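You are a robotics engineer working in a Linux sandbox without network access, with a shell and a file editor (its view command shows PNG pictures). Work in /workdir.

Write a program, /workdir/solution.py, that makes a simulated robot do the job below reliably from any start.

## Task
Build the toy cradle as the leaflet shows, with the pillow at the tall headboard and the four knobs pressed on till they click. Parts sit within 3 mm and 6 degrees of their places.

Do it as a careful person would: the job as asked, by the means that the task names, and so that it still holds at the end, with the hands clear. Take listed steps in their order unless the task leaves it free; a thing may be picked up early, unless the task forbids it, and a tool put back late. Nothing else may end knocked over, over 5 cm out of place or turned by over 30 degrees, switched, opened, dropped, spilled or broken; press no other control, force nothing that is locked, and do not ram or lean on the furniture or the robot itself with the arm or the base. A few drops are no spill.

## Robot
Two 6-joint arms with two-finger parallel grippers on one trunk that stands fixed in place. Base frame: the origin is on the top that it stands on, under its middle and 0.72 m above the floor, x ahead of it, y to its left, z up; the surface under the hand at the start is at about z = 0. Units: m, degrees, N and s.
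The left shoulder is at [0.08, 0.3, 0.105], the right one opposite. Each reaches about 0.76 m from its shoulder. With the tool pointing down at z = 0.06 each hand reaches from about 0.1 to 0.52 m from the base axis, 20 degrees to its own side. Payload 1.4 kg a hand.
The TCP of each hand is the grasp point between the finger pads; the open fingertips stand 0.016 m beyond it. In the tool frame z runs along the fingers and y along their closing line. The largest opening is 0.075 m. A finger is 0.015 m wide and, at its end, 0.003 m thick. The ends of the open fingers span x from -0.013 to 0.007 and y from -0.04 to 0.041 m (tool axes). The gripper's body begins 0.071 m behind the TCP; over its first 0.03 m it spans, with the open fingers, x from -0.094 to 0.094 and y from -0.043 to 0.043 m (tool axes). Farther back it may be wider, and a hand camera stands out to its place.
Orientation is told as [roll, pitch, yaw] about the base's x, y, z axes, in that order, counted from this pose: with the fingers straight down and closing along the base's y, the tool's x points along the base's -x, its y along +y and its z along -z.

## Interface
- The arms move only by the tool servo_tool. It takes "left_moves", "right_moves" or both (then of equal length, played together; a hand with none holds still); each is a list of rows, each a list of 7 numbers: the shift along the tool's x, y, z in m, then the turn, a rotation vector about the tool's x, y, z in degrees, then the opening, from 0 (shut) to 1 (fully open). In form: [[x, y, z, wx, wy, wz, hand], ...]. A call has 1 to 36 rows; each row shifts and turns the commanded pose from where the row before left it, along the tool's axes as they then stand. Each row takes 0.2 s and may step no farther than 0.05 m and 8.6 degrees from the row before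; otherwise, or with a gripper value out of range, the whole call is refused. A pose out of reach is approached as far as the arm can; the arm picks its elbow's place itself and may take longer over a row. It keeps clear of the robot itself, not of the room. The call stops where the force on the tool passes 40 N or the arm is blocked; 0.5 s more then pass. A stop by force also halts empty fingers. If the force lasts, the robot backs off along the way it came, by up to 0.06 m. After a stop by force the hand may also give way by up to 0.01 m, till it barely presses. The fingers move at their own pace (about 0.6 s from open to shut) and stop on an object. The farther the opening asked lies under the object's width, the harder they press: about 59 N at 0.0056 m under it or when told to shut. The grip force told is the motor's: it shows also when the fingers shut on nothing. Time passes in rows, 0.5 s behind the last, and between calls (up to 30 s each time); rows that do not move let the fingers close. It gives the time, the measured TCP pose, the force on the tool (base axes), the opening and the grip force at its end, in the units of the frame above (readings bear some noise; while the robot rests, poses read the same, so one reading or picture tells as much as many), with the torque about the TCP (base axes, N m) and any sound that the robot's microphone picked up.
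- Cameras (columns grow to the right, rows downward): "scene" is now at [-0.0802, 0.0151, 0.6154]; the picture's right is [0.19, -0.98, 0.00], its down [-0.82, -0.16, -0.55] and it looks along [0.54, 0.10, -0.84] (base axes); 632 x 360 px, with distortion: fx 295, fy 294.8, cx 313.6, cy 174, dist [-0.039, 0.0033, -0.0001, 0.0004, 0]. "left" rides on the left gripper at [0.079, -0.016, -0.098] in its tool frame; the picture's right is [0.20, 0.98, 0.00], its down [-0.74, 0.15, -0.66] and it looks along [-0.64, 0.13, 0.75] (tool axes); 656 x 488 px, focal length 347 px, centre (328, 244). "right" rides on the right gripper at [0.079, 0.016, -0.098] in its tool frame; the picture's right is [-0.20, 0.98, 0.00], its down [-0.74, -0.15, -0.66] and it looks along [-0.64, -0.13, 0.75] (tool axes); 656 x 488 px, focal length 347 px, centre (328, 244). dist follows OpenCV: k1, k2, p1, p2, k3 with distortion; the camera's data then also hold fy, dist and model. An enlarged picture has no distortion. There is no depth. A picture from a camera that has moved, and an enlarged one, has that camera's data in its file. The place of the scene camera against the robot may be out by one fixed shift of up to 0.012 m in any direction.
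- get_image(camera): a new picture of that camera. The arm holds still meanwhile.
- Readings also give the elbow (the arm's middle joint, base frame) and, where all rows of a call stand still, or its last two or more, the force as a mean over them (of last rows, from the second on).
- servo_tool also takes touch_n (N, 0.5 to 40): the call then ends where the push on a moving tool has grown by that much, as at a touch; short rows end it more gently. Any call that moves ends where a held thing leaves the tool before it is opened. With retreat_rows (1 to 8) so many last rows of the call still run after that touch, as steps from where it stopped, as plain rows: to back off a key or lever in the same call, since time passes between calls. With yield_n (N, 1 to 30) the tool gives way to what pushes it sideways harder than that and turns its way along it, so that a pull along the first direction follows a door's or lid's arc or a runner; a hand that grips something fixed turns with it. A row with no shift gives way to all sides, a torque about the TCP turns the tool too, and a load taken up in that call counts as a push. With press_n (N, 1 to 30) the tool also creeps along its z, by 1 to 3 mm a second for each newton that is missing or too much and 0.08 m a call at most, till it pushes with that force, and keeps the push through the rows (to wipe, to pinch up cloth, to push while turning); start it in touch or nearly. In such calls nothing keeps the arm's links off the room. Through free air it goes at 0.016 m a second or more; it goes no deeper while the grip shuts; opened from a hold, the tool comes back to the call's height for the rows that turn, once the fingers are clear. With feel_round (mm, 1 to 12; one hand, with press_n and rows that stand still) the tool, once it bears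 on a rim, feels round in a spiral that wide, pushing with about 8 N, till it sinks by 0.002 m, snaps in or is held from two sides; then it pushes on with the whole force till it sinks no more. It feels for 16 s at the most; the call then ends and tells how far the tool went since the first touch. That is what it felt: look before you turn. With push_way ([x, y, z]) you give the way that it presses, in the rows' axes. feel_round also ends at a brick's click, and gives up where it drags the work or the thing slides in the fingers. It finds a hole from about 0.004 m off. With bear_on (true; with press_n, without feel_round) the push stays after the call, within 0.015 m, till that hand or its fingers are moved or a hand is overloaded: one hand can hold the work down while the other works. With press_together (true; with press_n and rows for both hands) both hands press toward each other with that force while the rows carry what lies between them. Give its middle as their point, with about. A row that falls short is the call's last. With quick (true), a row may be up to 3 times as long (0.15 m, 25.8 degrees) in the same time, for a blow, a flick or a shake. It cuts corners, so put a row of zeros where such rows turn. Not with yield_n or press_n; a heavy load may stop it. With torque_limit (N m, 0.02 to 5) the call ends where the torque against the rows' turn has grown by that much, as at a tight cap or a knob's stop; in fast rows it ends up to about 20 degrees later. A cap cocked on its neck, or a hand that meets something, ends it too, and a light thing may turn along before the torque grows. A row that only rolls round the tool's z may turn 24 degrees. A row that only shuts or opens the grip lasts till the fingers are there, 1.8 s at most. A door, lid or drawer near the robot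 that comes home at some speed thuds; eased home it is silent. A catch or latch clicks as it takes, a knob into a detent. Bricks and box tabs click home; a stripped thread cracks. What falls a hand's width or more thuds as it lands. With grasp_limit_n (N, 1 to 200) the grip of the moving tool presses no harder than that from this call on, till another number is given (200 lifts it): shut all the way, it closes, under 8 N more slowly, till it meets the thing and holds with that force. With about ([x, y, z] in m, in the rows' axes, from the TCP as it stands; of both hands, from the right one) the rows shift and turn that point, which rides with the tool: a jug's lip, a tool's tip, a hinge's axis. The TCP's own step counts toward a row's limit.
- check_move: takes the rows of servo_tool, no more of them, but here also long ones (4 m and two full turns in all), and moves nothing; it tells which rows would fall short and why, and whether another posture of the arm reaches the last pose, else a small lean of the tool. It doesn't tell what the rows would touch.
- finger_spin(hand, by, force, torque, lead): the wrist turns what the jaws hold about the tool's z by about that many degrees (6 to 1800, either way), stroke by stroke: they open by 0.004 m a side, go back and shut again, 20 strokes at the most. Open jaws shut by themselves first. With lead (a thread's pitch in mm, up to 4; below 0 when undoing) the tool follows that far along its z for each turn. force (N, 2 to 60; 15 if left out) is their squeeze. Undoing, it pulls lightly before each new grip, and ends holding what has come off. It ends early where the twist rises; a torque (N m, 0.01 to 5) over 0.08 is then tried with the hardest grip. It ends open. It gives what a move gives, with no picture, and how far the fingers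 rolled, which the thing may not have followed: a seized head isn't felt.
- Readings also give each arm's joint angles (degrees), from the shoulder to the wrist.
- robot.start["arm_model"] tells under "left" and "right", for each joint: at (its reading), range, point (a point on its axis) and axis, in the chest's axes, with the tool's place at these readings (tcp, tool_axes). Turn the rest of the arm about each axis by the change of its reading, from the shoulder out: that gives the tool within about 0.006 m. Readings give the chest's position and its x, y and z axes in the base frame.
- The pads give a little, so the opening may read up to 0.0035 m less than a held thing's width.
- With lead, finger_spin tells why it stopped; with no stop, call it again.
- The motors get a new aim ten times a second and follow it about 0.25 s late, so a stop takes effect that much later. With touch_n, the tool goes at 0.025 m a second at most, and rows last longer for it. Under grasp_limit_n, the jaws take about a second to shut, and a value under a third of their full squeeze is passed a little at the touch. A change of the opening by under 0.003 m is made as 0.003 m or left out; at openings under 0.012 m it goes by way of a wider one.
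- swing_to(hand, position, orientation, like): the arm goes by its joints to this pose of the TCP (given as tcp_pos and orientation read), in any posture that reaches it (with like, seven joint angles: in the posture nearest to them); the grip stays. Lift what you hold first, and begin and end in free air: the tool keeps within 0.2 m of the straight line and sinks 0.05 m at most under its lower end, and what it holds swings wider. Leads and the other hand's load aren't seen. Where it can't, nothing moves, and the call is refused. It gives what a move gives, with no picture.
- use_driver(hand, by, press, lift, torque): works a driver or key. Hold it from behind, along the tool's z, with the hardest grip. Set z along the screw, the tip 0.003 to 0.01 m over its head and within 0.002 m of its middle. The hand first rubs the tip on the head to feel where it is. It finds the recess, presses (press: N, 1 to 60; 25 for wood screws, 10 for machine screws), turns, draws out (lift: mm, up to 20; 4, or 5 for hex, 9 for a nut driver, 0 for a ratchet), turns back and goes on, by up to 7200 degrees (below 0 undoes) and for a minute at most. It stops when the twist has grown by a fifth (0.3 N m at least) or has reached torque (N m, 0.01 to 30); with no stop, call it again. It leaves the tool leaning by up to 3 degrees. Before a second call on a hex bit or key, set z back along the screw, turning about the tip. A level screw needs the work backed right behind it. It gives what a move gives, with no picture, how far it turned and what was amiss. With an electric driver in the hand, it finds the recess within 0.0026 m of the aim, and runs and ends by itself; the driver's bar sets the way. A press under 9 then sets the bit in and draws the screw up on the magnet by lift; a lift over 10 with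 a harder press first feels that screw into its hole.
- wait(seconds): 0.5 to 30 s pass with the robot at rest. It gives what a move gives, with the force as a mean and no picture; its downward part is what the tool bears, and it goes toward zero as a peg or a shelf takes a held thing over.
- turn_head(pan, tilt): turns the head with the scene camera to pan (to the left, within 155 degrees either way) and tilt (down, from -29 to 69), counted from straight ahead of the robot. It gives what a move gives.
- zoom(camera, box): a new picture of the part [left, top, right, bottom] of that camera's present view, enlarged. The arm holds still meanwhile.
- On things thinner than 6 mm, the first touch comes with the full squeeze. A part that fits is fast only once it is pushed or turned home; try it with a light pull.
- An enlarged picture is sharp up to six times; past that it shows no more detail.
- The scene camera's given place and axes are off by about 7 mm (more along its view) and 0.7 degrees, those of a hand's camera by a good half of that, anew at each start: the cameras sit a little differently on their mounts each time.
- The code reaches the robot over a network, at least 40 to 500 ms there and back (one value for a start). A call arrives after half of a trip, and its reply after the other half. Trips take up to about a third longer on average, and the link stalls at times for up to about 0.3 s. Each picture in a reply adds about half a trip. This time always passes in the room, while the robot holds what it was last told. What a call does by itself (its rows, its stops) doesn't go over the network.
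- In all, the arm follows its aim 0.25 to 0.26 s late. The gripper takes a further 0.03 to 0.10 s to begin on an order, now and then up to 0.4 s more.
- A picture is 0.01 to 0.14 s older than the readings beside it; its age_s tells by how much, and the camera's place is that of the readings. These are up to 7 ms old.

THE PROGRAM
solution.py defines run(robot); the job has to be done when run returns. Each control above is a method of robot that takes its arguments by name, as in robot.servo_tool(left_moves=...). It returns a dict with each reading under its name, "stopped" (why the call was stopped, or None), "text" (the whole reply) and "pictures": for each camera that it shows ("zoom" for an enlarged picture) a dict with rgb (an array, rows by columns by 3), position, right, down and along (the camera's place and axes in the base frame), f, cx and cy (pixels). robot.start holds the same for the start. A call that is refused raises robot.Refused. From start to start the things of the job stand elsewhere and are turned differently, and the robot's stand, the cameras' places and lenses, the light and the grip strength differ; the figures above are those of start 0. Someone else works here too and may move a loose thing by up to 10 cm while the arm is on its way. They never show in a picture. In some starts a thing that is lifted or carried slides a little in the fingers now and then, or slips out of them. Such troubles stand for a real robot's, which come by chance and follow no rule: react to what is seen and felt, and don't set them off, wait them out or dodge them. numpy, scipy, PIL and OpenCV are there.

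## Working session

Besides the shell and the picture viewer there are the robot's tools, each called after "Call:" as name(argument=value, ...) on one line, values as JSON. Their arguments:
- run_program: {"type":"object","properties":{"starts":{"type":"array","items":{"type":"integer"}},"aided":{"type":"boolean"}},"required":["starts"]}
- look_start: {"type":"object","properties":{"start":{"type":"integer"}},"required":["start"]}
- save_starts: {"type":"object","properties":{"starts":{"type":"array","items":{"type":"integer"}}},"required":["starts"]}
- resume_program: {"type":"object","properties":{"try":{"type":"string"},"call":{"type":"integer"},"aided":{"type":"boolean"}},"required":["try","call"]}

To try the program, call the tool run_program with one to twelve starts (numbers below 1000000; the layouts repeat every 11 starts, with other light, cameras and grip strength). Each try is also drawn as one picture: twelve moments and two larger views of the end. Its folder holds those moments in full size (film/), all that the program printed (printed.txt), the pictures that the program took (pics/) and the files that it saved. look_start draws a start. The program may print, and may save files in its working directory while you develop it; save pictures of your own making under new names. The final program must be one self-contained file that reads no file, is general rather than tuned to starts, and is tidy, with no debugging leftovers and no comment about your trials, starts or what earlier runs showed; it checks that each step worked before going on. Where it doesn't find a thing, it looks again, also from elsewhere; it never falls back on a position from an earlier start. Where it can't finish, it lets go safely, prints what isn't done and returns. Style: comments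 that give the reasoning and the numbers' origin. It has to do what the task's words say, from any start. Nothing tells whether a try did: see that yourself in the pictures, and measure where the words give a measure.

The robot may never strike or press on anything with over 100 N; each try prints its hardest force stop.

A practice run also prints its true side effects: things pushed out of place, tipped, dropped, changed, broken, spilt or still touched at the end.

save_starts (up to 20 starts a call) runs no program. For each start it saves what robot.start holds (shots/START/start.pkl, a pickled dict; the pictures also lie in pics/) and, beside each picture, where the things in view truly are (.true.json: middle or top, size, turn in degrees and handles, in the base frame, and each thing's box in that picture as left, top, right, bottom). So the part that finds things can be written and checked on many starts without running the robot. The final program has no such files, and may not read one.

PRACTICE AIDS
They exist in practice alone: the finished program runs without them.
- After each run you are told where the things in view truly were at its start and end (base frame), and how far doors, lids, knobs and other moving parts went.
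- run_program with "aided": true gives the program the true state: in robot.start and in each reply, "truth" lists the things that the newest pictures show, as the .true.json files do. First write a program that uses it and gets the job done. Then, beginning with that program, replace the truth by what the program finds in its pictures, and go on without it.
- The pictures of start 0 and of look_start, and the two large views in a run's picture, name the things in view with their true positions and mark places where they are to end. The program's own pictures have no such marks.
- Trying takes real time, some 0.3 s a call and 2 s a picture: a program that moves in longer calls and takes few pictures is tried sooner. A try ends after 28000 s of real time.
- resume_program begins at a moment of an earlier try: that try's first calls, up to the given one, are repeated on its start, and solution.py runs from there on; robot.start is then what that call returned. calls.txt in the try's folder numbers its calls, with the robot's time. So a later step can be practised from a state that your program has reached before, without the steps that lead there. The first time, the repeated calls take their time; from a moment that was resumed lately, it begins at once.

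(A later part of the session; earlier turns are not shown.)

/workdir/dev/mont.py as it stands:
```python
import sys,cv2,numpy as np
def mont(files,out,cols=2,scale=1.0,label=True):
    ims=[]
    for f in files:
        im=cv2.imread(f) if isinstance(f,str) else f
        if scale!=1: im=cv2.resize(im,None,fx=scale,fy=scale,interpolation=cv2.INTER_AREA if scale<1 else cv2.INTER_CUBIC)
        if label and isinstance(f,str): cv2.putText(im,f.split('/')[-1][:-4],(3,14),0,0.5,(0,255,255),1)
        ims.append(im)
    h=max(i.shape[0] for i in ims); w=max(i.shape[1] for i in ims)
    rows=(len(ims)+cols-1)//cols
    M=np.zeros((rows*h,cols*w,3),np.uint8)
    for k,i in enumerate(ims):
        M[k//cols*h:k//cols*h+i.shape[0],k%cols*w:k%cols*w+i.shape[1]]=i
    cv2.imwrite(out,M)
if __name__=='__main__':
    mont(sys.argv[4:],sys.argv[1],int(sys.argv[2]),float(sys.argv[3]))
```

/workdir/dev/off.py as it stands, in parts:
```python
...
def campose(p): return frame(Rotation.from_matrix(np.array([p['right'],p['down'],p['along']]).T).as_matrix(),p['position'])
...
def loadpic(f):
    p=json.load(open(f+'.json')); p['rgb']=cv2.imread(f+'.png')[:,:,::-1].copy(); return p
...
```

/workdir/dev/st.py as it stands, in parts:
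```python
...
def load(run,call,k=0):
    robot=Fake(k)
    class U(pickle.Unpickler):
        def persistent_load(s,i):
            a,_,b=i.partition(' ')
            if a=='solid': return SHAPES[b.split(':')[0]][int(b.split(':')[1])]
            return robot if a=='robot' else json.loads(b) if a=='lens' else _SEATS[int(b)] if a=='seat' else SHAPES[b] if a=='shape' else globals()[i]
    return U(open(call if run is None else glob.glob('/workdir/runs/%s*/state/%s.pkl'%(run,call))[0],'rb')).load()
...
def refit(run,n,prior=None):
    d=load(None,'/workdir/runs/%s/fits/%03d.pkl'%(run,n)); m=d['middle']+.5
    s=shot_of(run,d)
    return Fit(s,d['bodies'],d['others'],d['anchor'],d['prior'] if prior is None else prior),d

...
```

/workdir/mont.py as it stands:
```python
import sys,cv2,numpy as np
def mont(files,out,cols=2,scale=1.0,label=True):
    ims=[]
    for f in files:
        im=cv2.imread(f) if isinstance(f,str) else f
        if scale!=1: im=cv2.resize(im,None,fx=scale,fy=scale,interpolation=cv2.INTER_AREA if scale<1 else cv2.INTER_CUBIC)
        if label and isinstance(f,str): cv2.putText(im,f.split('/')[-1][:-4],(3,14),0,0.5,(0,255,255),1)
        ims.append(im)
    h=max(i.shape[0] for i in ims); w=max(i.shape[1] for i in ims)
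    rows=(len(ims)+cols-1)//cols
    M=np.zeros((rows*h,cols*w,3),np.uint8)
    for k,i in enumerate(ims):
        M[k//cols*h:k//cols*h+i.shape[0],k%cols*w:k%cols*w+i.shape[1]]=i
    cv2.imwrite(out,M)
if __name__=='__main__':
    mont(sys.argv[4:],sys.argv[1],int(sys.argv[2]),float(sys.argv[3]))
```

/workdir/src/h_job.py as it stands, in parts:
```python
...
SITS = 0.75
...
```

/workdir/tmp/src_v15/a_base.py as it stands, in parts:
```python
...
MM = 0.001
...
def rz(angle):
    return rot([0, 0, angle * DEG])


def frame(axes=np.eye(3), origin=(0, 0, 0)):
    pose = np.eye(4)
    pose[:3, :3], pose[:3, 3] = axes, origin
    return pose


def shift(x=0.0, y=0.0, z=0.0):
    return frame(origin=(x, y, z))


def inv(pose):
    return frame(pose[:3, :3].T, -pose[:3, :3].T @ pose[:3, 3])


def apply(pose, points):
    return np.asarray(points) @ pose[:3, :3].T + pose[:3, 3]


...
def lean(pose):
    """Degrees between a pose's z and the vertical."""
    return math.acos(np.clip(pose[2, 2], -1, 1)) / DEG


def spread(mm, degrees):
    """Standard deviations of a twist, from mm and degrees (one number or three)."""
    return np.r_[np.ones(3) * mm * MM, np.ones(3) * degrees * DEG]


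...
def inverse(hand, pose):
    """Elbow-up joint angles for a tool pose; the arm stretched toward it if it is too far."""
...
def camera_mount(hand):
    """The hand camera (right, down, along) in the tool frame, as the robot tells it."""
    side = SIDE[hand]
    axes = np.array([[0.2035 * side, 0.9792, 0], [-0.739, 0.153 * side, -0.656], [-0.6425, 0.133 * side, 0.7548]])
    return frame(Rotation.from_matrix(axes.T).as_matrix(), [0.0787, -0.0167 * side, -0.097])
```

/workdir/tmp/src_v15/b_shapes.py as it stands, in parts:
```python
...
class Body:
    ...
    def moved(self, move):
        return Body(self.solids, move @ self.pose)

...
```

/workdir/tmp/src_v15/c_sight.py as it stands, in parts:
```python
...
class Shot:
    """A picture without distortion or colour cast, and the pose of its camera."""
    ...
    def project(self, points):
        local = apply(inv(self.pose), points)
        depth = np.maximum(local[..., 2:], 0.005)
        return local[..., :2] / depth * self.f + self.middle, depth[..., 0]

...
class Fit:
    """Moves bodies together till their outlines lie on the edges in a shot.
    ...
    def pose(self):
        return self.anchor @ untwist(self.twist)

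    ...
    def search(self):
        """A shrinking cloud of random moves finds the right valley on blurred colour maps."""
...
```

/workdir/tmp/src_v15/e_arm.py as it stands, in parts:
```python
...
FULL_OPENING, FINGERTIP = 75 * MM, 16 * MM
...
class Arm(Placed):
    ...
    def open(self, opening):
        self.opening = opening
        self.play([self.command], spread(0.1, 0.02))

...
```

Call:
run_program(starts=[78,79,80,81,82,83])

```text
start 78: the program ran to its end; ended at 1565 s after 672 calls; force stops 0; side effects: none; picture: runs/065_start78/film.png
truly, at the start (base frame, m): cradle floor middle [0.273, -0.191, 0.018], turned 0.0 degrees; headboard middle [0.206, 0.078, 0.054], turned -122.0 degrees; footboard middle [0.179, 0.036, 0.053], turned -122.0 degrees; spindle middle [0.127, 0.01, 0.048], turned -122.0 degrees; spindle middle [0.177, -0.023, 0.048], turned -122.0 degrees; spindle middle [0.102, -0.029, 0.048], turned -122.0 degrees; spindle middle [0.152, -0.061, 0.048], turned -122.0 degrees; cradle mattress middle [0.59, -0.474, 0.013], turned -7.0 degrees; cradle rail middle [0.415, -0.138, 0.005], turned 97.0 degrees; cradle rail middle [0.262, -0.396, 0.005], turned 9.0 degrees; cradle knob middle [0.337, -0.343, 0.012], turned -24.0 degrees; cradle knob middle [0.391, -0.42, 0.012], turned 62.0 degrees; steel weight middle [0.388, 0.28, 0.025], turned -90.0 degrees; steel weight middle [0.388, 0.32, 0.025], turned -90.0 degrees; voice drum middle [0.388, 0.235, 0.025], turned -90.0 degrees; parts holder middle [0.388, 0.255, 0.006], turned -90.0 degrees
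truly, at the end (base frame, m): cradle floor middle [0.273, -0.191, 0.018], turned 0.0 degrees; headboard middle [0.189, -0.191, 0.074], turned 180.0 degrees; footboard middle [0.357, -0.191, 0.073], turned 180.0 degrees; spindle middle [0.301, -0.236, 0.068], turned 180.0 degrees; spindle middle [0.301, -0.146, 0.068], turned -165.0 degrees; spindle middle [0.245, -0.236, 0.068], turned 180.0 degrees; spindle middle [0.245, -0.146, 0.068], turned -150.0 degrees; cradle mattress middle [0.274, -0.192, 0.049], turned 0.0 degrees; cradle rail middle [0.273, -0.146, 0.107], turned 0.0 degrees; cradle rail middle [0.273, -0.236, 0.107], turned 0.0 degrees; cradle knob middle [0.189, -0.236, 0.124], turned -25.0 degrees; cradle knob middle [0.189, -0.146, 0.124], turned 137.0 degrees; cradle knob middle [0.357, -0.146, 0.124], turned 110.0 degrees; cradle knob middle [0.357, -0.236, 0.124], turned -36.0 degrees; doll head middle [0.228, 0.675, 0.03], turned -90.0 degrees; doll back middle [0.228, 0.775, 0.012], turned -90.0 degrees
The cradle is built.

start 79: the program ran to its end; ended at 1612 s after 708 calls; force stops 0; side effects: none; picture: runs/065_start79/film.png
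truly, at the start (base frame, m): cradle floor middle [0.254, 0.09, 0.018], turned 168.0 degrees; headboard middle [0.35, 0.382, 0.054], turned -117.0 degrees; footboard middle [0.327, 0.337, 0.053], turned -117.0 degrees; spindle middle [0.278, 0.306, 0.048], turned -117.0 degrees; spindle middle [0.332, 0.279, 0.048], turned -117.0 degrees; spindle middle [0.257, 0.265, 0.048], turned -117.0 degrees; spindle middle [0.311, 0.238, 0.048], turned -117.0 degrees; cradle mattress middle [0.555, -0.224, 0.013], turned -161.0 degrees; cradle rail middle [0.168, -0.132, 0.005], turned -132.0 degrees; cradle rail middle [0.273, -0.125, 0.005], turned -90.0 degrees; cradle knob middle [0.377, -0.121, 0.012], turned 40.0 degrees; cradle knob middle [0.385, -0.165, 0.012], turned -118.0 degrees; cradle knob middle [0.325, -0.151, 0.012], turned -126.0 degrees; cradle knob middle [0.352, -0.238, 0.012], turned 15.0 degrees; peg holder middle [0.318, 0.318, 0.008], turned -117.0 degrees; soother middle [0.388, 0.49, 0.015], turned -90.0 degrees
truly, at the end (base frame, m): cradle floor middle [0.254, 0.09, 0.018], turned 168.0 degrees; headboard middle [0.336, 0.073, 0.074], turned 168.0 degrees; footboard middle [0.172, 0.107, 0.073], turned 168.0 degrees; spindle middle [0.236, 0.14, 0.068], turned -164.0 degrees; spindle middle [0.291, 0.129, 0.068], turned -147.0 degrees; spindle middle [0.218, 0.052, 0.068], turned -117.0 degrees; spindle middle [0.272, 0.04, 0.068], turned -162.0 degrees; cradle mattress middle [0.255, 0.089, 0.049], turned 168.0 degrees; cradle rail middle [0.245, 0.046, 0.107], turned -12.0 degrees; cradle rail middle [0.263, 0.134, 0.107], turned -12.0 degrees; cradle knob middle [0.327, 0.029, 0.124], turned 60.0 degrees; cradle knob middle [0.162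, 0.063, 0.124], turned -69.0 degrees; cradle knob middle [0.345, 0.117, 0.124], turned -107.0 degrees; cradle knob middle [0.181, 0.151, 0.124], turned 79.0 degrees; right doll leg middle [0.22, 0.555, 0.016], turned -90.0 degrees; left doll leg middle [0.296, 0.555, 0.016], turned -90.0 degrees
The cradle is built.

start 80: the program ran to its end; ended at 1530 s after 678 calls; force stops 0; side effects: none; picture: runs/065_start80/film.png
truly, at the start (base frame, m): cradle floor middle [0.26, 0.126, 0.018], turned -165.0 degrees; headboard middle [0.315, 0.417, 0.054], turned -111.0 degrees; footboard middle [0.297, 0.371, 0.053], turned -111.0 degrees; spindle middle [0.251, 0.335, 0.048], turned -111.0 degrees; spindle middle [0.307, 0.313, 0.048], turned -111.0 degrees; spindle middle [0.235, 0.292, 0.048], turned -111.0 degrees; spindle middle [0.291, 0.27, 0.048], turned -111.0 degrees; cradle mattress middle [0.528, -0.276, 0.013], turned -57.0 degrees; cradle rail middle [0.191, -0.129, 0.005], turned -114.0 degrees; cradle rail middle [0.453, -0.087, 0.005], turned -116.0 degrees; cradle knob middle [0.337, -0.108, 0.012], turned 158.0 degrees; cradle knob middle [0.336, -0.224, 0.012], turned -38.0 degrees; cradle knob middle [0.365, -0.164, 0.012], turned -60.0 degrees; cradle knob middle [0.292, -0.276, 0.012], turned 29.0 degrees; peg holder middle [0.29, 0.351, 0.008], turned -111.0 degrees; soother middle [0.438, 0.49, 0.015], turned -90.0 degrees
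truly, at the end (base frame, m): cradle floor middle [0.26, 0.126, 0.018], turned -165.0 degrees; headboard middle [0.179, 0.105, 0.074], turned -165.0 degrees; footboard middle [0.341, 0.148, 0.073], turned -165.0 degrees; spindle middle [0.222, 0.162, 0.068], turned 150.0 degrees; spindle middle [0.298, 0.09, 0.068], turned -165.0 degrees; spindle middle [0.275, 0.177, 0.068], turned -135.0 degrees; cradle mattress middle [0.26, 0.126, 0.049], turned 15.0 degrees; cradle rail middle [0.249, 0.17, 0.107], turned 15.0 degrees; cradle rail middle [0.271, 0.083, 0.107], turned -165.0 degrees; cradle knob middle [0.33, 0.191, 0.124], turned -157.0 degrees; cradle knob middle [0.353, 0.104, 0.124], turned 7.0 degrees; cradle knob middle [0.167, 0.149, 0.124], turned -15.0 degrees; cradle knob middle [0.19, 0.062, 0.124], turned 103.0 degrees; right doll leg middle [0.27, 0.555, 0.016], turned -90.0 degrees; left doll leg middle [0.346, 0.555, 0.016], turned -90.0 degrees
The cradle is built.

start 81: the program ran to its end; ended at 1681 s after 725 calls; force stops 0; side effects: none; picture: runs/065_start81/film.png
truly, at the start (base frame, m): cradle floor middle [0.361, 0.079, 0.018], turned 6.0 degrees; headboard middle [0.365, 0.357, 0.054], turned -111.0 degrees; footboard middle [0.348, 0.311, 0.053], turned -111.0 degrees; spindle middle [0.302, 0.275, 0.048], turned -111.0 degrees; spindle middle [0.358, 0.253, 0.048], turned -111.0 degrees; spindle middle [0.285, 0.232, 0.048], turned -111.0 degrees; spindle middle [0.341, 0.21, 0.048], turned -111.0 degrees; cradle mattress middle [0.507, -0.267, 0.013], turned -6.0 degrees; cradle rail middle [0.188, 0.197, 0.005], turned 86.0 degrees; cradle rail middle [0.2, -0.13, 0.005], turned -31.0 degrees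; cradle knob middle [0.338, -0.135, 0.012], turned -52.0 degrees; cradle knob middle [0.319, -0.177, 0.012], turned 21.0 degrees; cradle knob middle [0.386, -0.255, 0.012], turned 111.0 degrees; cradle knob middle [0.242, -0.3, 0.012], turned 84.0 degrees; peg holder middle [0.34, 0.291, 0.008], turned -111.0 degrees; soother middle [0.388, 0.49, 0.015], turned -90.0 degrees
truly, at the end (base frame, m): cradle floor middle [0.361, 0.079, 0.018], turned 6.0 degrees; headboard middle [0.277, 0.069, 0.074], turned -173.0 degrees; footboard middle [0.444, 0.088, 0.073], turned -174.0 degrees; spindle middle [0.384, 0.126, 0.068], turned -129.0 degrees; spindle middle [0.394, 0.037, 0.068], turned -159.0 degrees; spindle middle [0.338, 0.031, 0.068], turned -129.0 degrees; spindle middle [0.328, 0.12, 0.068], turned -129.0 degrees; cradle mattress middle [0.362, 0.079, 0.049], turned 6.0 degrees; cradle rail middle [0.366, 0.034, 0.107], turned -174.0 degrees; cradle rail middle [0.3, 0.117, 0.107], turned 6.0 degrees; cradle knob middle [0.439, 0.133, 0.124], turned -16.0 degrees; cradle knob middle [0.449, 0.043, 0.124], turned 44.0 degrees; cradle knob middle [0.272, 0.114, 0.124], turned 165.0 degrees; cradle knob middle [0.282, 0.025, 0.124], turned 92.0 degrees; right doll leg middle [0.22, 0.555, 0.016], turned -90.0 degrees; left doll leg middle [0.296, 0.555, 0.016], turned -90.0 degrees
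The cradle is built.

start 82: the program ran to its end; ended at 2073 s after 890 calls; force stops 0; side effects: none; picture: runs/065_start82/film.png
truly, at the start (base frame, m): cradle floor middle [0.397, -0.28, 0.018], turned 0.0 degrees; headboard middle [0.299, 0.153, 0.054], turned -126.0 degrees; footboard middle [0.27, 0.112, 0.053], turned -126.0 degrees; spindle middle [0.216, 0.089, 0.048], turned -126.0 degrees; spindle middle [0.265, 0.054, 0.048], turned -126.0 degrees; spindle middle [0.19, 0.052, 0.048], turned -126.0 degrees; spindle middle [0.238, 0.017, 0.048], turned -126.0 degrees; cradle mattress middle [0.472, -0.543, 0.013], turned -21.0 degrees; cradle rail middle [0.316, -0.064, 0.005], turned 168.0 degrees; cradle rail middle [0.218, -0.304, 0.005], turned -70.0 degrees; cradle knob middle [0.359, -0.409, 0.012], turned 109.0 degrees; cradle knob middle [0.26, -0.464, 0.012], turned -87.0 degrees; cradle knob middle [0.341, -0.498, 0.012], turned 76.0 degrees; voice drum middle [0.438, 0.285, 0.025], turned -90.0 degrees; steel weight middle [0.438, 0.33, 0.025], turned -90.0 degrees; left doll leg middle [0.346, 0.305, 0.016], turned -90.0 degrees
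truly, at the end (base frame, m): cradle floor middle [0.397, -0.28, 0.018], turned 0.0 degrees; headboard middle [0.313, -0.28, 0.074], turned 0.0 degrees; footboard middle [0.481, -0.28, 0.073], turned 180.0 degrees; spindle middle [0.369, -0.235, 0.068], turned 180.0 degrees; spindle middle [0.425, -0.235, 0.068], turned 180.0 degrees; spindle middle [0.369, -0.325, 0.068], turned 165.0 degrees; spindle middle [0.425, -0.325, 0.068], turned -165.0 degrees; cradle mattress middle [0.398, -0.28, 0.049], turned 0.0 degrees; cradle rail middle [0.397, -0.325, 0.107], turned -180.0 degrees; cradle rail middle [0.397, -0.235, 0.107], turned 0.0 degrees; cradle knob middle [0.313, -0.325, 0.124], turned 137.0 degrees; cradle knob middle [0.481, -0.235, 0.124], turned -28.0 degrees; cradle knob middle [0.481, -0.325, 0.124], turned 108.0 degrees; cradle knob middle [0.313, -0.235, 0.124], turned 58.0 degrees; doll head middle [0.278, 0.725, 0.03], turned -90.0 degrees; doll back middle [0.278, 0.825, 0.012], turned -90.0 degrees
The cradle is built.

start 83: the program ran to its end; ended at 1727 s after 716 calls; force stops 0; side effects: none; picture: runs/065_start83/film.png
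truly, at the start (base frame, m): cradle floor middle [0.308, 0.108, 0.018], turned -90.0 degrees; headboard middle [0.311, 0.393, 0.054], turned -118.0 degrees; footboard middle [0.287, 0.349, 0.053], turned -118.0 degrees; spindle middle [0.237, 0.319, 0.048], turned -118.0 degrees; spindle middle [0.291, 0.291, 0.048], turned -118.0 degrees; spindle middle [0.216, 0.278, 0.048], turned -118.0 degrees; spindle middle [0.269, 0.25, 0.048], turned -118.0 degrees; cradle mattress middle [0.522, -0.249, 0.013], turned -92.0 degrees; cradle rail middle [0.432, 0.037, 0.005], turned 78.0 degrees; cradle rail middle [0.161, -0.013, 0.005], turned -113.0 degrees; cradle knob middle [0.234, -0.12, 0.012], turned -142.0 degrees; cradle knob middle [0.363, -0.12, 0.012], turned 3.0 degrees; cradle knob middle [0.35, -0.246, 0.012], turned -61.0 degrees; cradle knob middle [0.169, -0.261, 0.012], turned -28.0 degrees; peg holder middle [0.278, 0.33, 0.008], turned -118.0 degrees; soother middle [0.388, 0.49, 0.015], turned -90.0 degrees
truly, at the end (base frame, m): cradle floor middle [0.309, 0.108, 0.018], turned -88.0 degrees; headboard middle [0.305, 0.192, 0.074], turned -88.0 degrees; footboard middle [0.312, 0.024, 0.073], turned -88.0 degrees; spindle middle [0.262, 0.134, 0.068], turned -117.0 degrees; spindle middle [0.352, 0.138, 0.068], turned -133.0 degrees; spindle middle [0.265, 0.078, 0.068], turned 167.0 degrees; spindle middle [0.354, 0.082, 0.068], turned -148.0 degrees; cradle mattress middle [0.309, 0.109, 0.049], turned -88.0 degrees; cradle rail middle [0.263, 0.106, 0.107], turned 92.0 degrees; cradle rail middle [0.353, 0.109, 0.107], turned -88.0 degrees; cradle knob middle [0.35, 0.193, 0.124], turned -97.0 degrees; cradle knob middle [0.357, 0.026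, 0.124], turned 20.0 degrees; cradle knob middle [0.26, 0.19, 0.124], turned 0.0 degrees; cradle knob middle [0.267, 0.022, 0.124], turned 47.0 degrees; right doll leg middle [0.22, 0.555, 0.016], turned -90.0 degrees; left doll leg middle [0.296, 0.555, 0.016], turned -90.0 degrees
The cradle is built.
```

```bash
cd /workdir; ls runs/065_start81/pics | grep png | tail -16 | tr '\n' ' '; a=$(ls runs/065_start81/pics/*zoom.png | tail -14 | head -1); b=$(ls runs/065_start80/pics/*zoom.png | tail -14 | head -1); echo $a $b; python3 mont.py tmp/m1.png 2 1.2 $a $b; sed -n 395,520p runs/065_start81/calls.txt | awk '{printf "%s %s %s; ", $1,$2,substr($4,1,4)}'
```

```text
762_zoom.png 773_zoom.png 774_zoom.png 775_zoom.png 776_zoom.png 777_zoom.png 778_zoom.png 779_zoom.png 780_zoom.png 781_zoom.png 782_zoom.png 783_zoom.png 784_zoom.png 785_zoom.png 786_zoom.png 787_zoom.png runs/065_start81/pics/774_zoom.png runs/065_start80/pics/723_zoom.png
395 982.8 serv; 396 982.9 get_; 397 983.2 zoom; 398 989.9 serv; 399 990.0 get_; 400 990.3 zoom; 401 997.0 serv; 402 997.1 get_; 403 997.4 zoom; 404 1004.1 serv; 405 1004.2 get_; 406 1004.5 zoom; 407 1005.9 serv; 408 1007.1 serv; 409 1008.9 serv; 410 1010.8 serv; 411 1012.6 serv; 412 1014.4 serv; 413 1016.2 serv; 414 1017.2 serv; 415 1018.2 serv; 416 1021.6 serv; 417 1021.7 get_; 418 1022.0 zoom; 419 1026.2 serv; 420 1026.3 zoom; 421 1026.5 get_; 422 1026.8 get_; 423 1033.5 serv; 424 1041.3 serv; 425 1042.5 serv; 426 1049.1 serv; 427 1049.2 get_; 428 1055.9 serv; 429 1057.5 serv; 430 1064.2 serv; 431 1064.2 get_; 432 1071.0 serv; 433 1071.1 get_; 434 1072.4 serv; 435 1074.0 serv; 436 1081.8 serv; 437 1083.6 serv; 438 1083.7 get_; 439 1083.9 zoom; 440 1088.1 serv; 441 1088.2 zoom; 442 1088.5 get_; 443 1088.7 get_; 444 1089.0 zoom; 445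 1095.8 serv; 446 1097.8 serv; 447 1104.4 serv; 448 1104.5 get_; 449 1104.8 zoom; 450 1111.5 serv; 451 1111.6 get_; 452 1111.9 zoom; 453 1118.6 serv; 454 1118.8 get_; 455 1119.0 zoom; 456 1125.8 serv; 457 1125.9 get_; 458 1126.2 zoom; 459 1132.9 serv; 460 1133.0 get_; 461 1133.3 zoom; 462 1134.6 serv; 463 1135.8 serv; 464 1137.0 serv; 465 1138.3 serv; 466 1141.7 serv; 467 1142.7 serv; 468 1149.3 serv; 469 1149.4 get_; 470 1149.7 zoom; 471 1156.5 serv; 472 1156.6 get_; 473 1156.9 zoom; 474 1163.6 serv; 475 1163.7 get_; 476 1164.0 zoom; 477 1170.7 serv; 478 1170.8 get_; 479 1171.1 zoom; 480 1172.4 serv; 481 1173.8 serv; 482 1175.0 serv; 483 1176.8 serv; 484 1178.6 serv; 485 1180.4 serv; 486 1182.2 serv; 487 1184.0 serv; 488 1185.0 serv; 489 1186.0 serv; 490 1189.8 serv; 491 1190.0 get_; 492 1190.2 zoom; 493 1194.0 serv; 494 1194.1 zoom; 495 1194.3 get_; 496 1194.5 get_; 497 1201.2 serv; 498 1204.0 serv; 499 1204.1 get_; 500 1210.8 serv; 501 1216.2 serv; 502 1222.9 serv; 503 1223.0 get_; 504 1229.7 serv; 505 1231.1 serv; 506 1237.7 serv; 507 1237.8 get_; 508 1244.5 serv; 509 1244.6 get_; 510 1246.1 serv; 511 1247.3 serv; 512 1248.5 serv; 513 1249.8 serv; 514 1251.4 serv; 515 1259.3 serv; 516 1260.3 serv; 517 1260.4 get_; 518 1260.6 zoom; 519 1263.5 serv; 520 1263.7 zoom; 
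```

View /workdir/tmp/m1.png

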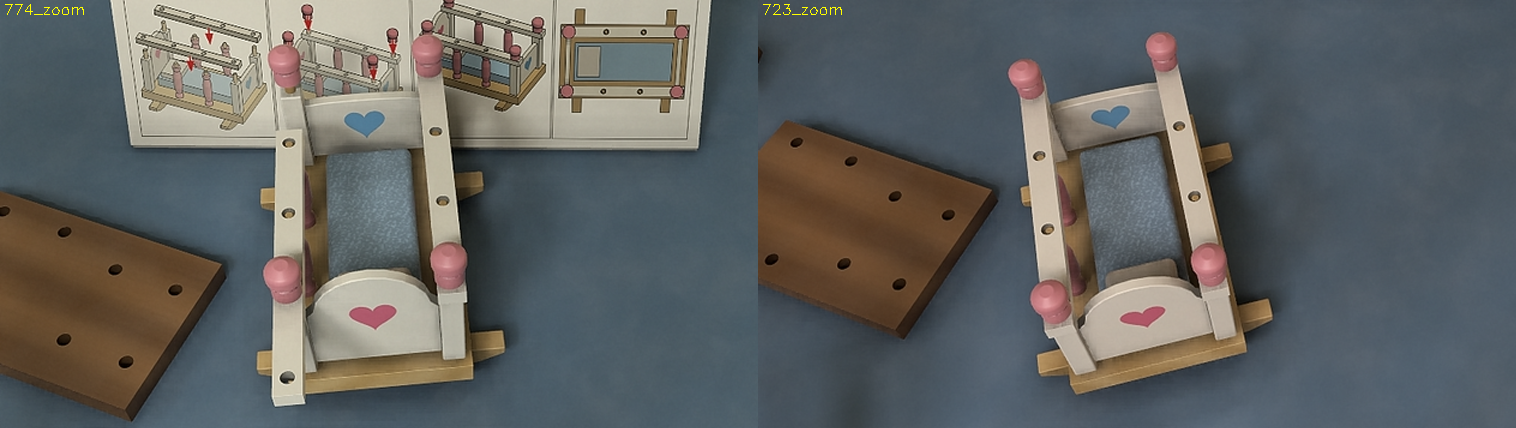

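```bash
cd /workdir; python3 - <<'EOF'
import glob,json,os
d='runs/065_start81/'
calls=[l.split() for l in open(d+'calls.txt') if l[0].isdigit()]
pics=sorted(glob.glob(d+'pics/*.png'))
print(len(pics),[os.path.basename(p) for p in pics[:40]])
zs=[int(c[0]) for c in calls if c[3]=='zoom']; zp=[p for p in pics if 'zoom' in p]
print(len(zs),len(zp))
print([(c,os.path.basename(p)[:3]) for c,p in zip(zs,zp) if 355<c<495])
print([os.path.basename(p)[:-4] for p in pics if 400<int(os.path.basename(p)[:3])<530 and 'zoom' not in p])
EOF
```

```text
305 ['000_left.png', '000_right.png', '000_scene.png', '002_scene.png', '003_left.png', '005_right.png', '011_zoom.png', '012_zoom.png', '013_zoom.png', '014_zoom.png', '015_zoom.png', '017_zoom.png', '018_zoom.png', '019_zoom.png', '020_zoom.png', '021_zoom.png', '025_zoom.png', '026_left.png', '027_left.png', '034_left.png', '040_left.png', '043_left.png', '046_left.png', '049_left.png', '058_left.png', '059_zoom.png', '061_zoom.png', '062_left.png', '063_left.png', '064_zoom.png', '072_left.png', '073_zoom.png', '084_left.png', '085_zoom.png', '087_zoom.png', '088_left.png', '089_left.png', '095_left.png', '100_left.png', '103_left.png']
134 134
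[(356, '406'), (364, '414'), (367, '417'), (370, '420'), (387, '438'), (389, '440'), (392, '443'), (397, '449'), (400, '452'), (403, '455'), (406, '458'), (418, '470'), (420, '473'), (439, '493'), (441, '495'), (444, '498'), (449, '503'), (452, '506'), (455, '509'), (458, '512'), (461, '515'), (470, '525'), (473, '528'), (476, '531'), (479, '534'), (492, '547'), (494, '549')]
['402_right', '405_right', '413_right', '421_left', '426_left', '430_left', '437_left', '441_left', '442_left', '448_left', '451_left', '454_left', '457_left', '469_left', '474_left', '475_left', '480_left', '484_left', '486_left', '492_left', '496_left', '497_left', '502_left', '505_left', '508_left', '511_left', '514_left', '524_left', '527_left']
```

```bash
cd /workdir/runs/065_start81/pics; python3 /workdir/mont.py /workdir/tmp/m1.png 3 0.8 011_zoom.png 014_zoom.png 015_zoom.png 017_zoom.png 473_zoom.png 474_left.png 480_left.png 486_left.png 493_zoom.png
```

```text
(no output)
```

View /workdir/tmp/m1.png

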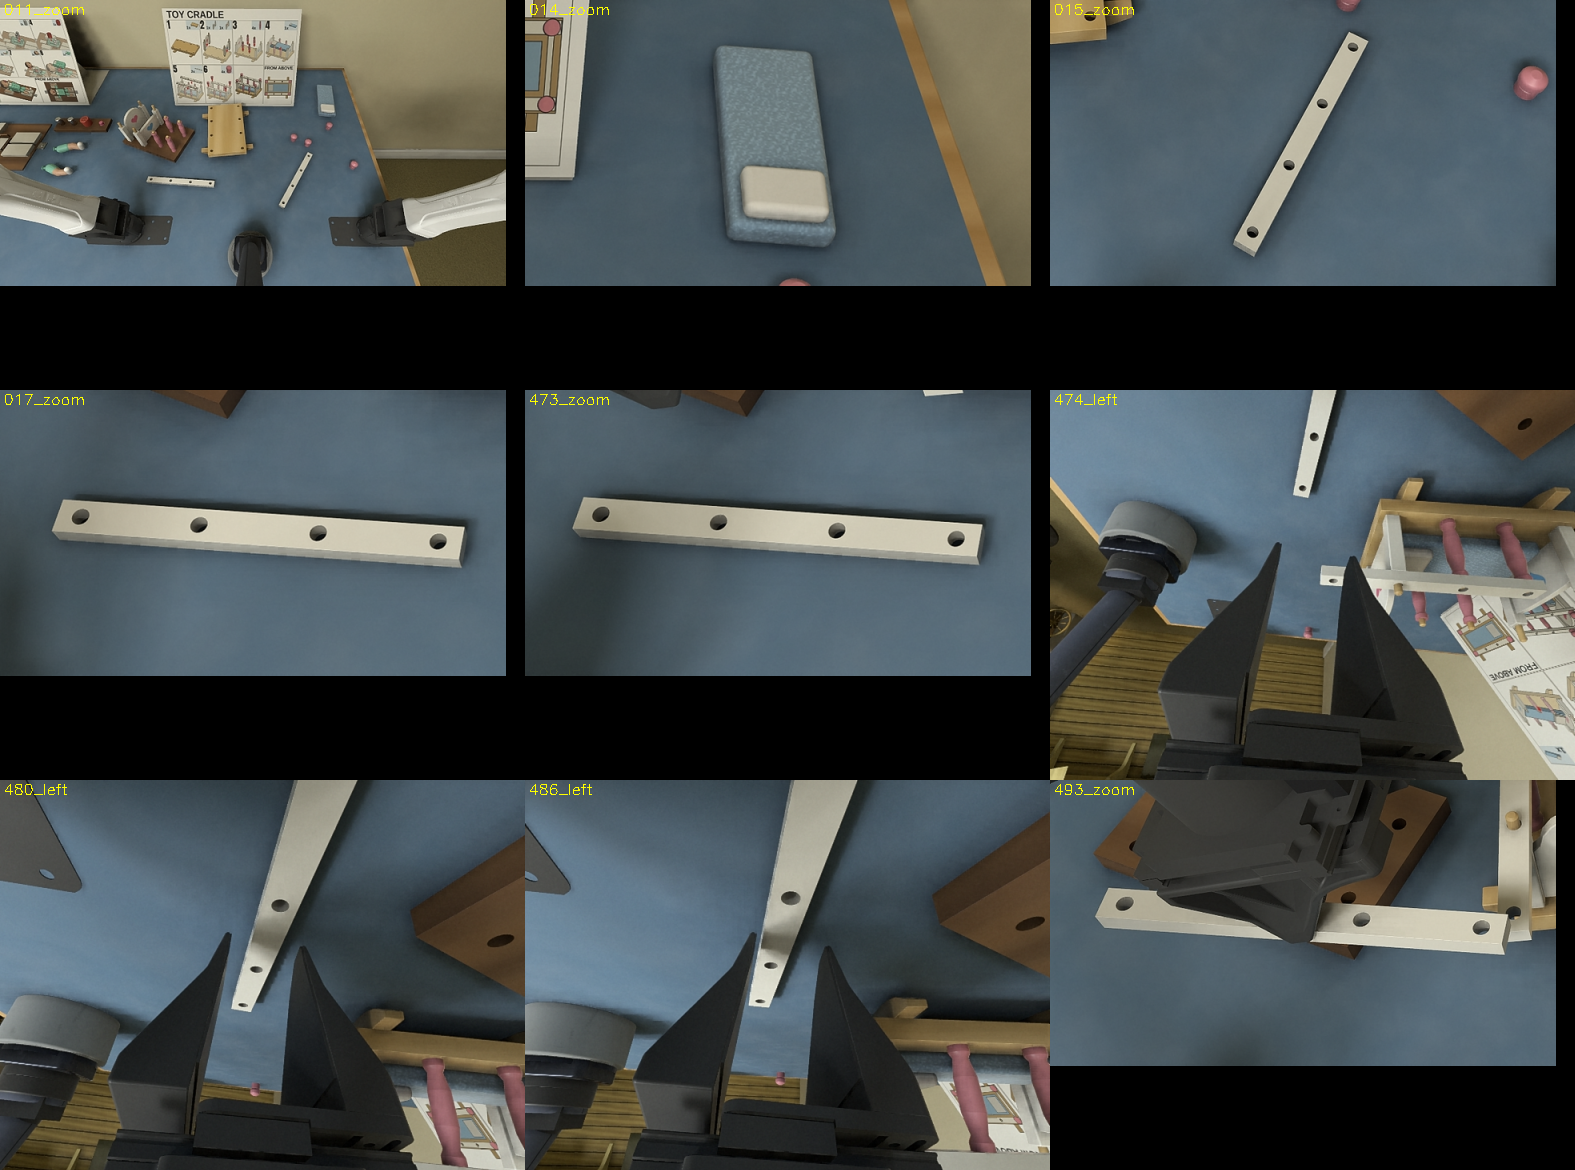

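```bash
cd /workdir/runs/065_start81/pics; python3 /workdir/mont.py /workdir/tmp/m1.png 3 0.8 420_zoom.png 421_left.png 426_left.png 430_left.png 437_left.png 438_zoom.png 442_left.png 457_left.png 458_zoom.png 469_left.png 470_zoom.png 443_zoom.png; sed -n 366,396p ../calls.txt | awk '{printf "%s %s %s; ", $1,$2,substr($4,1,4)}'
```

```text
366 907.3 serv; 367 907.4 zoom; 368 915.6 serv; 369 917.9 serv; 370 918.0 zoom; 371 918.1 get_; 372 924.9 serv; 373 928.7 serv; 374 935.3 serv; 375 935.4 get_; 376 942.2 serv; 377 943.6 serv; 378 950.2 serv; 379 950.4 get_; 380 951.8 serv; 381 953.0 serv; 382 954.2 serv; 383 955.4 serv; 384 957.0 serv; 385 961.8 serv; 386 961.9 get_; 387 962.3 zoom; 388 965.9 serv; 389 966.0 zoom; 390 966.3 get_; 391 966.6 get_; 392 966.8 zoom; 393 973.6 serv; 394 976.2 serv; 395 982.8 serv; 396 982.9 get_; 
```

View /workdir/tmp/m1.png

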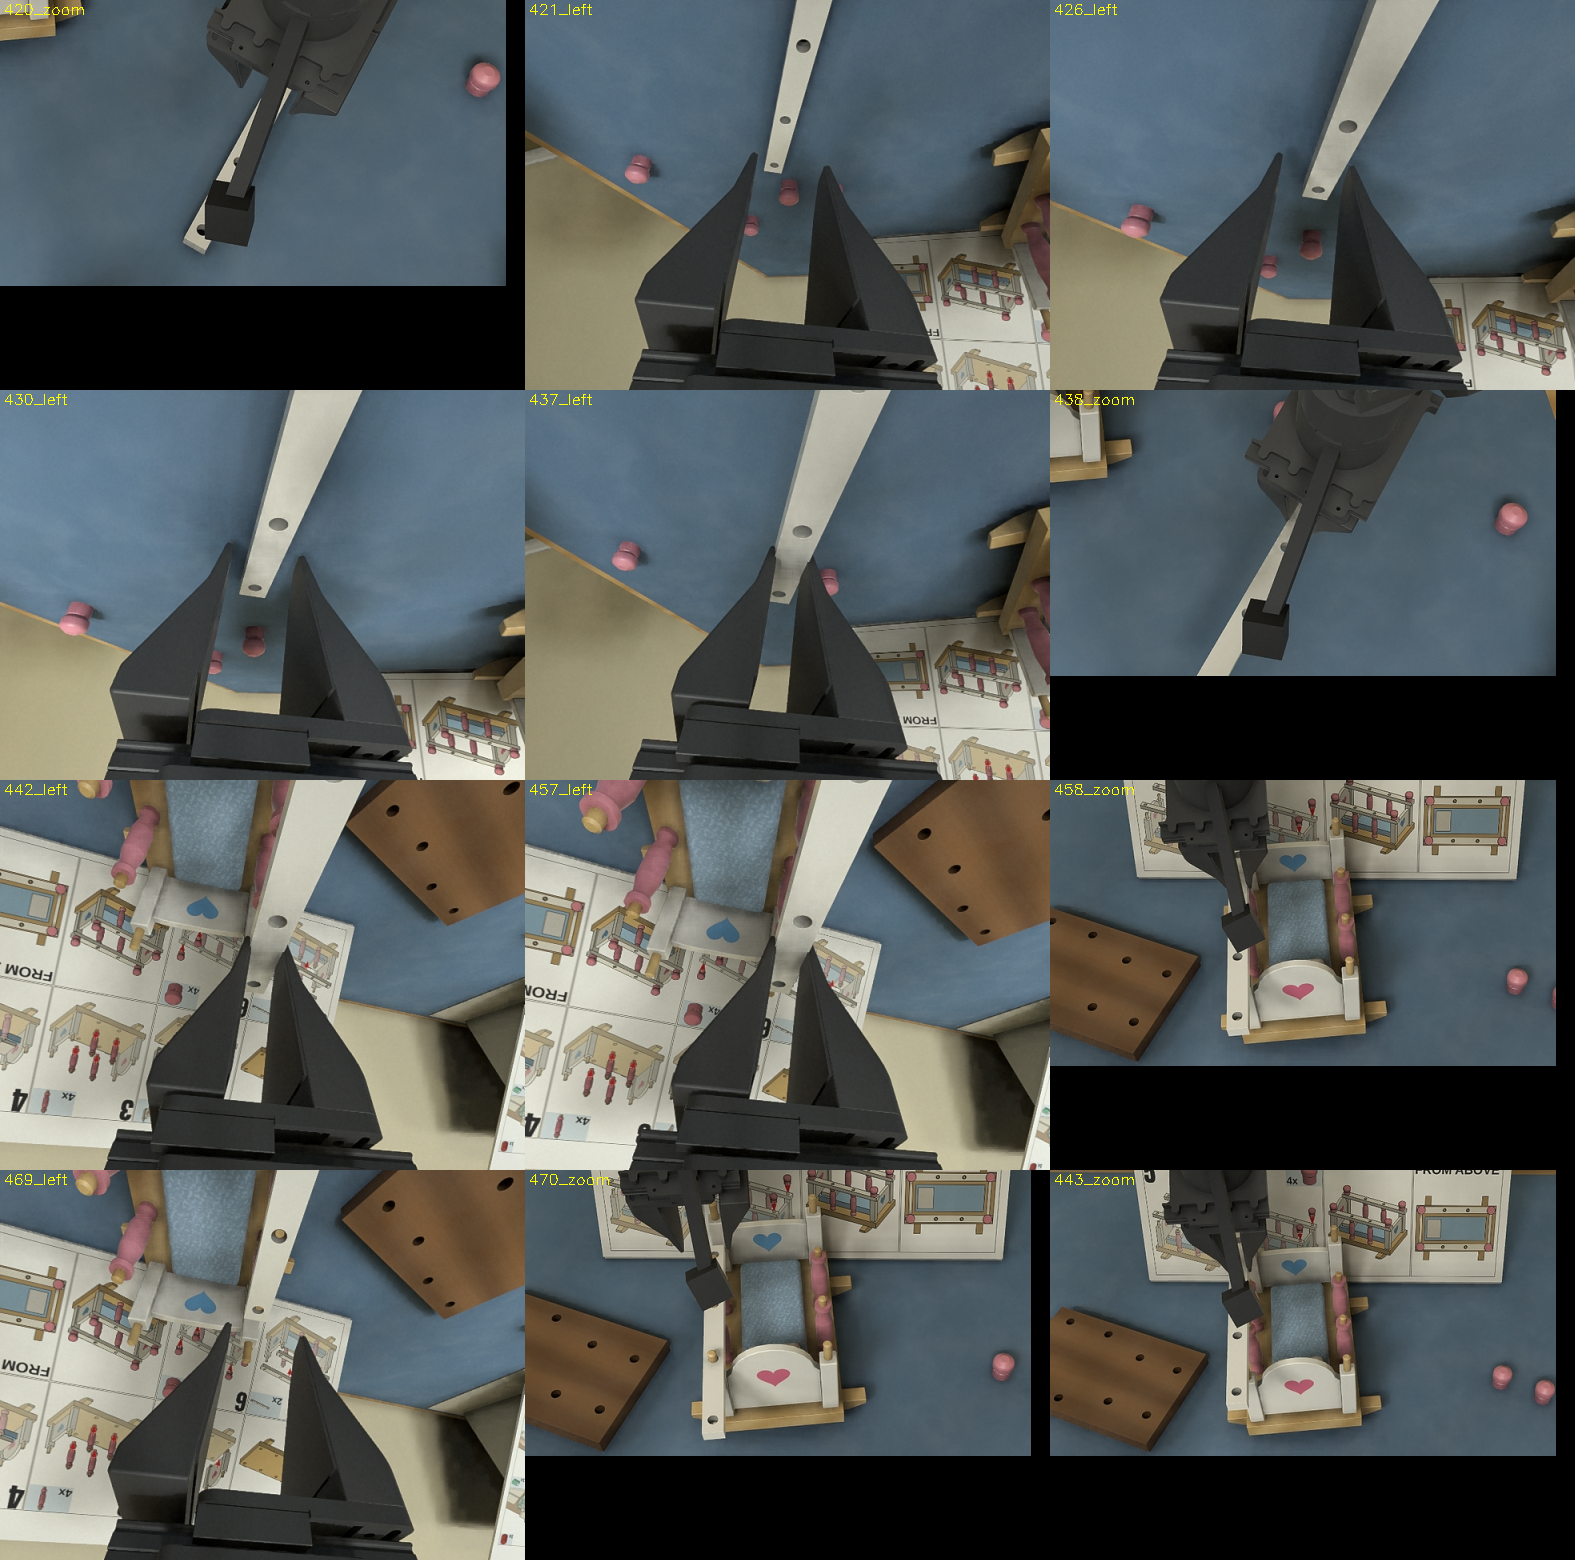

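```bash
cd /workdir; cat > tmp/t20.py <<'EOF'
exec(open('/workdir/dev/off.py').read()); exec(open('/workdir/dev/st.py').read())
D='/workdir/runs/065_start81/pics/'
R=frame(rz(-31),(.2,-.13,0))
def toolpose(n): return campose(json.load(open(D+n+'.json')))@inv(camera_mount('left'))
for n in ['421_left','426_left','430_left','437_left']:
    T=toolpose(n); print(n,'tip on rail (true)',apply(inv(R)@T,[0,0,FINGERTIP])*1000,'lean %.1f'%(180-lean(T)),'joints',inverse('left',T))
R2=frame(rz(86),(.188,.197,0))
for n in ['474_left','480_left','486_left']:
    T=toolpose(n); print(n,'tip on rail 2',apply(inv(R2)@T,[0,0,FINGERTIP])*1000)
for n in ['015_zoom','420_zoom']: print(open(D+n+'.json').read())
EOF
python3 tmp/t20.py
```

```text
421_left tip on rail (true) [-5.05 -7.55 80.12] lean 19.8 joints [ 73.9   31.79  70.24  61.73 101.53  44.4 ]
426_left tip on rail (true) [  0.57 -10.77  21.42] lean 20.8 joints [ 73.94  33.65  80.86  48.57 102.21  45.16]
430_left tip on rail (true) [ 1.96 -2.89 14.07] lean 20.8 joints [ 72.95  32.8   83.96  45.86 101.56  43.39]
437_left tip on rail (true) [-0.27 -1.68 80.26] lean 19.8 joints [ 73.05  32.02  69.81  62.06 101.61  43.26]
474_left tip on rail 2 [ -2.91   1.88 157.91]
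480_left tip on rail 2 [-0.11  5.9  20.28]
486_left tip on rail 2 [-8.56 -1.11 16.37]
{"position": [-0.0762, -0.0001, 0.6183], "right": [-0.0009, -1.0, 0.0], "down": [-0.8178, 0.0008, -0.5756], "along": [0.5756, -0.0005, -0.8178], "f": 1132.7, "cx": 93.3, "cy": -31.0, "age_s": 0.023}
{"position": [-0.0762, -0.0001, 0.6183], "right": [-0.0009, -1.0, 0.0], "down": [-0.8178, 0.0008, -0.5756], "along": [0.5756, -0.0005, -0.8178], "f": 1141.0, "cx": 92.0, "cy": -36.2, "age_s": 0.041}
```

```bash
cd /workdir; cat > tmp/t21.py <<'EOF'
exec(open('/workdir/dev/off.py').read()); exec(open('/workdir/dev/st.py').read())
D='/workdir/runs/065_start81/pics/'
R=frame(rz(-31),(.2,-.13,0)); ims=[]
for n in ['420_zoom','421_left','426_left','430_left']:
    p=loadpic(D+n); s=Shot(p,campose(p),np.zeros(3,np.float32)); im=p['rgb'][:,:,::-1].copy()
    pts=apply(R,np.array([[x,0,10] for x in (-95,-84,-28,28,84,95)])*MM)
    pts=np.vstack([pts,[[.338,-.135,.02],[.319,-.177,.02],[.386,-.255,.02],[.242,-.3,.02]]])
    for u in s.project(pts)[0]: cv2.circle(im,tuple(np.clip(u,-999,2000).round().astype(int)),4,(0,255,0),1)
    cv2.putText(im,n,(3,14),0,.5,(0,255,255)); ims.append(im)
mont(ims,'/workdir/tmp/m1.png',2,1)
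EOF
python3 tmp/t21.py
```

```text
(no output)
```

View /workdir/tmp/m1.png

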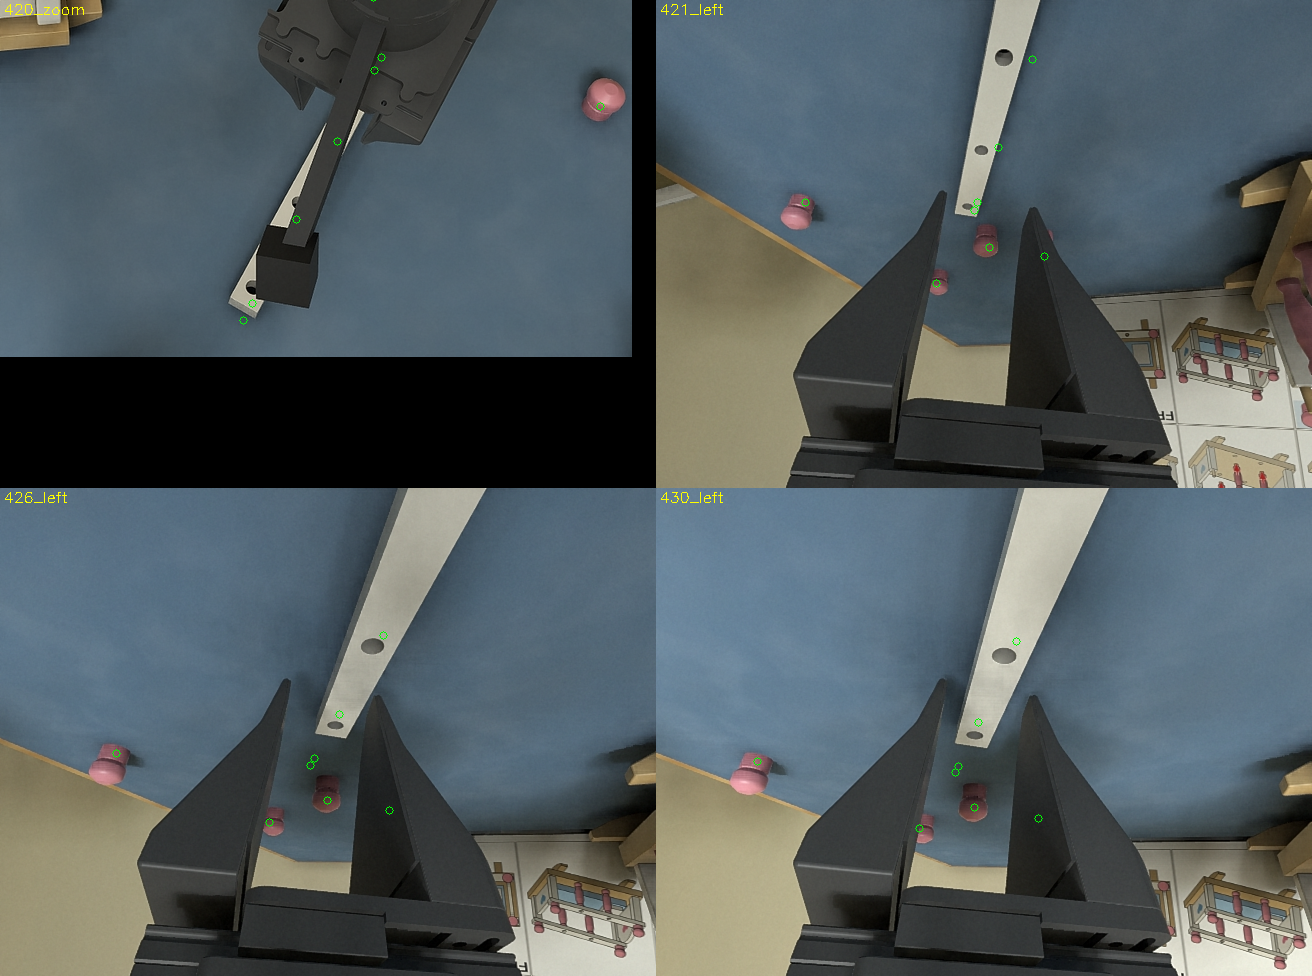

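```bash
cd /workdir; ls -d runs/0{45,49,51,55,59,61}_*/fits | tr '\n' ' '; cat > tmp/t22.py <<'EOF'
exec(open('/workdir/dev/off.py').read()); exec(open('/workdir/dev/st.py').read())
import re
out=[]
small=np.diag(spread(0.7,0.3)**2)
for run in sys.argv[2:]:
    stage=''
    for l in open('/workdir/runs/%s/log.txt'%run):
        m=re.search(r'(PICK rail|FIT rail|grasp w|sink h|AUDIT|SITS)',l)
        if m: stage=m.group(1)
        m=re.search(r'#(\d+) (\w+) sees rail n=(\d+) sup (\S+) fill (\S+) sur (\S+) \[',l)
        if not m or int(m[3])<20 or float(m[4])<.5 or float(m[5])<.6: continue
        fit,d=refit(run,int(m[1])); row=[fit]
        for side in(-1,1):
            move=fit.pose@shift(x=side*.056)@inv(fit.pose)
            row.append(Fit(fit.shot,[b.moved(move) for b in fit.moved()],fit.others,move@fit.pose,small))
        out.append((run,int(m[1]),m[2],stage,[(f.marks.length,f.support) for f in row]))
pickle.dump(out,open(sys.argv[1],'wb'))
EOF
(timeout 280 python3 tmp/t22.py tmp/al1.pkl 059_start75 061_start76 051_start51 051_start52 &  timeout 280 python3 tmp/t22.py tmp/al2.pkl 055_start64 051_start54 045_start33 045_start35 ; wait) 2>&1 | tail
```

```text
runs/045_start30/fits runs/045_start32/fits runs/045_start33/fits runs/045_start34/fits runs/045_start35/fits runs/045_start36/fits runs/051_start51/fits runs/051_start52/fits runs/051_start53/fits runs/051_start54/fits runs/055_start64/fits runs/059_start75/fits runs/061_start76/fits ls: cannot access 'runs/049_*/fits': No such file or directory
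```

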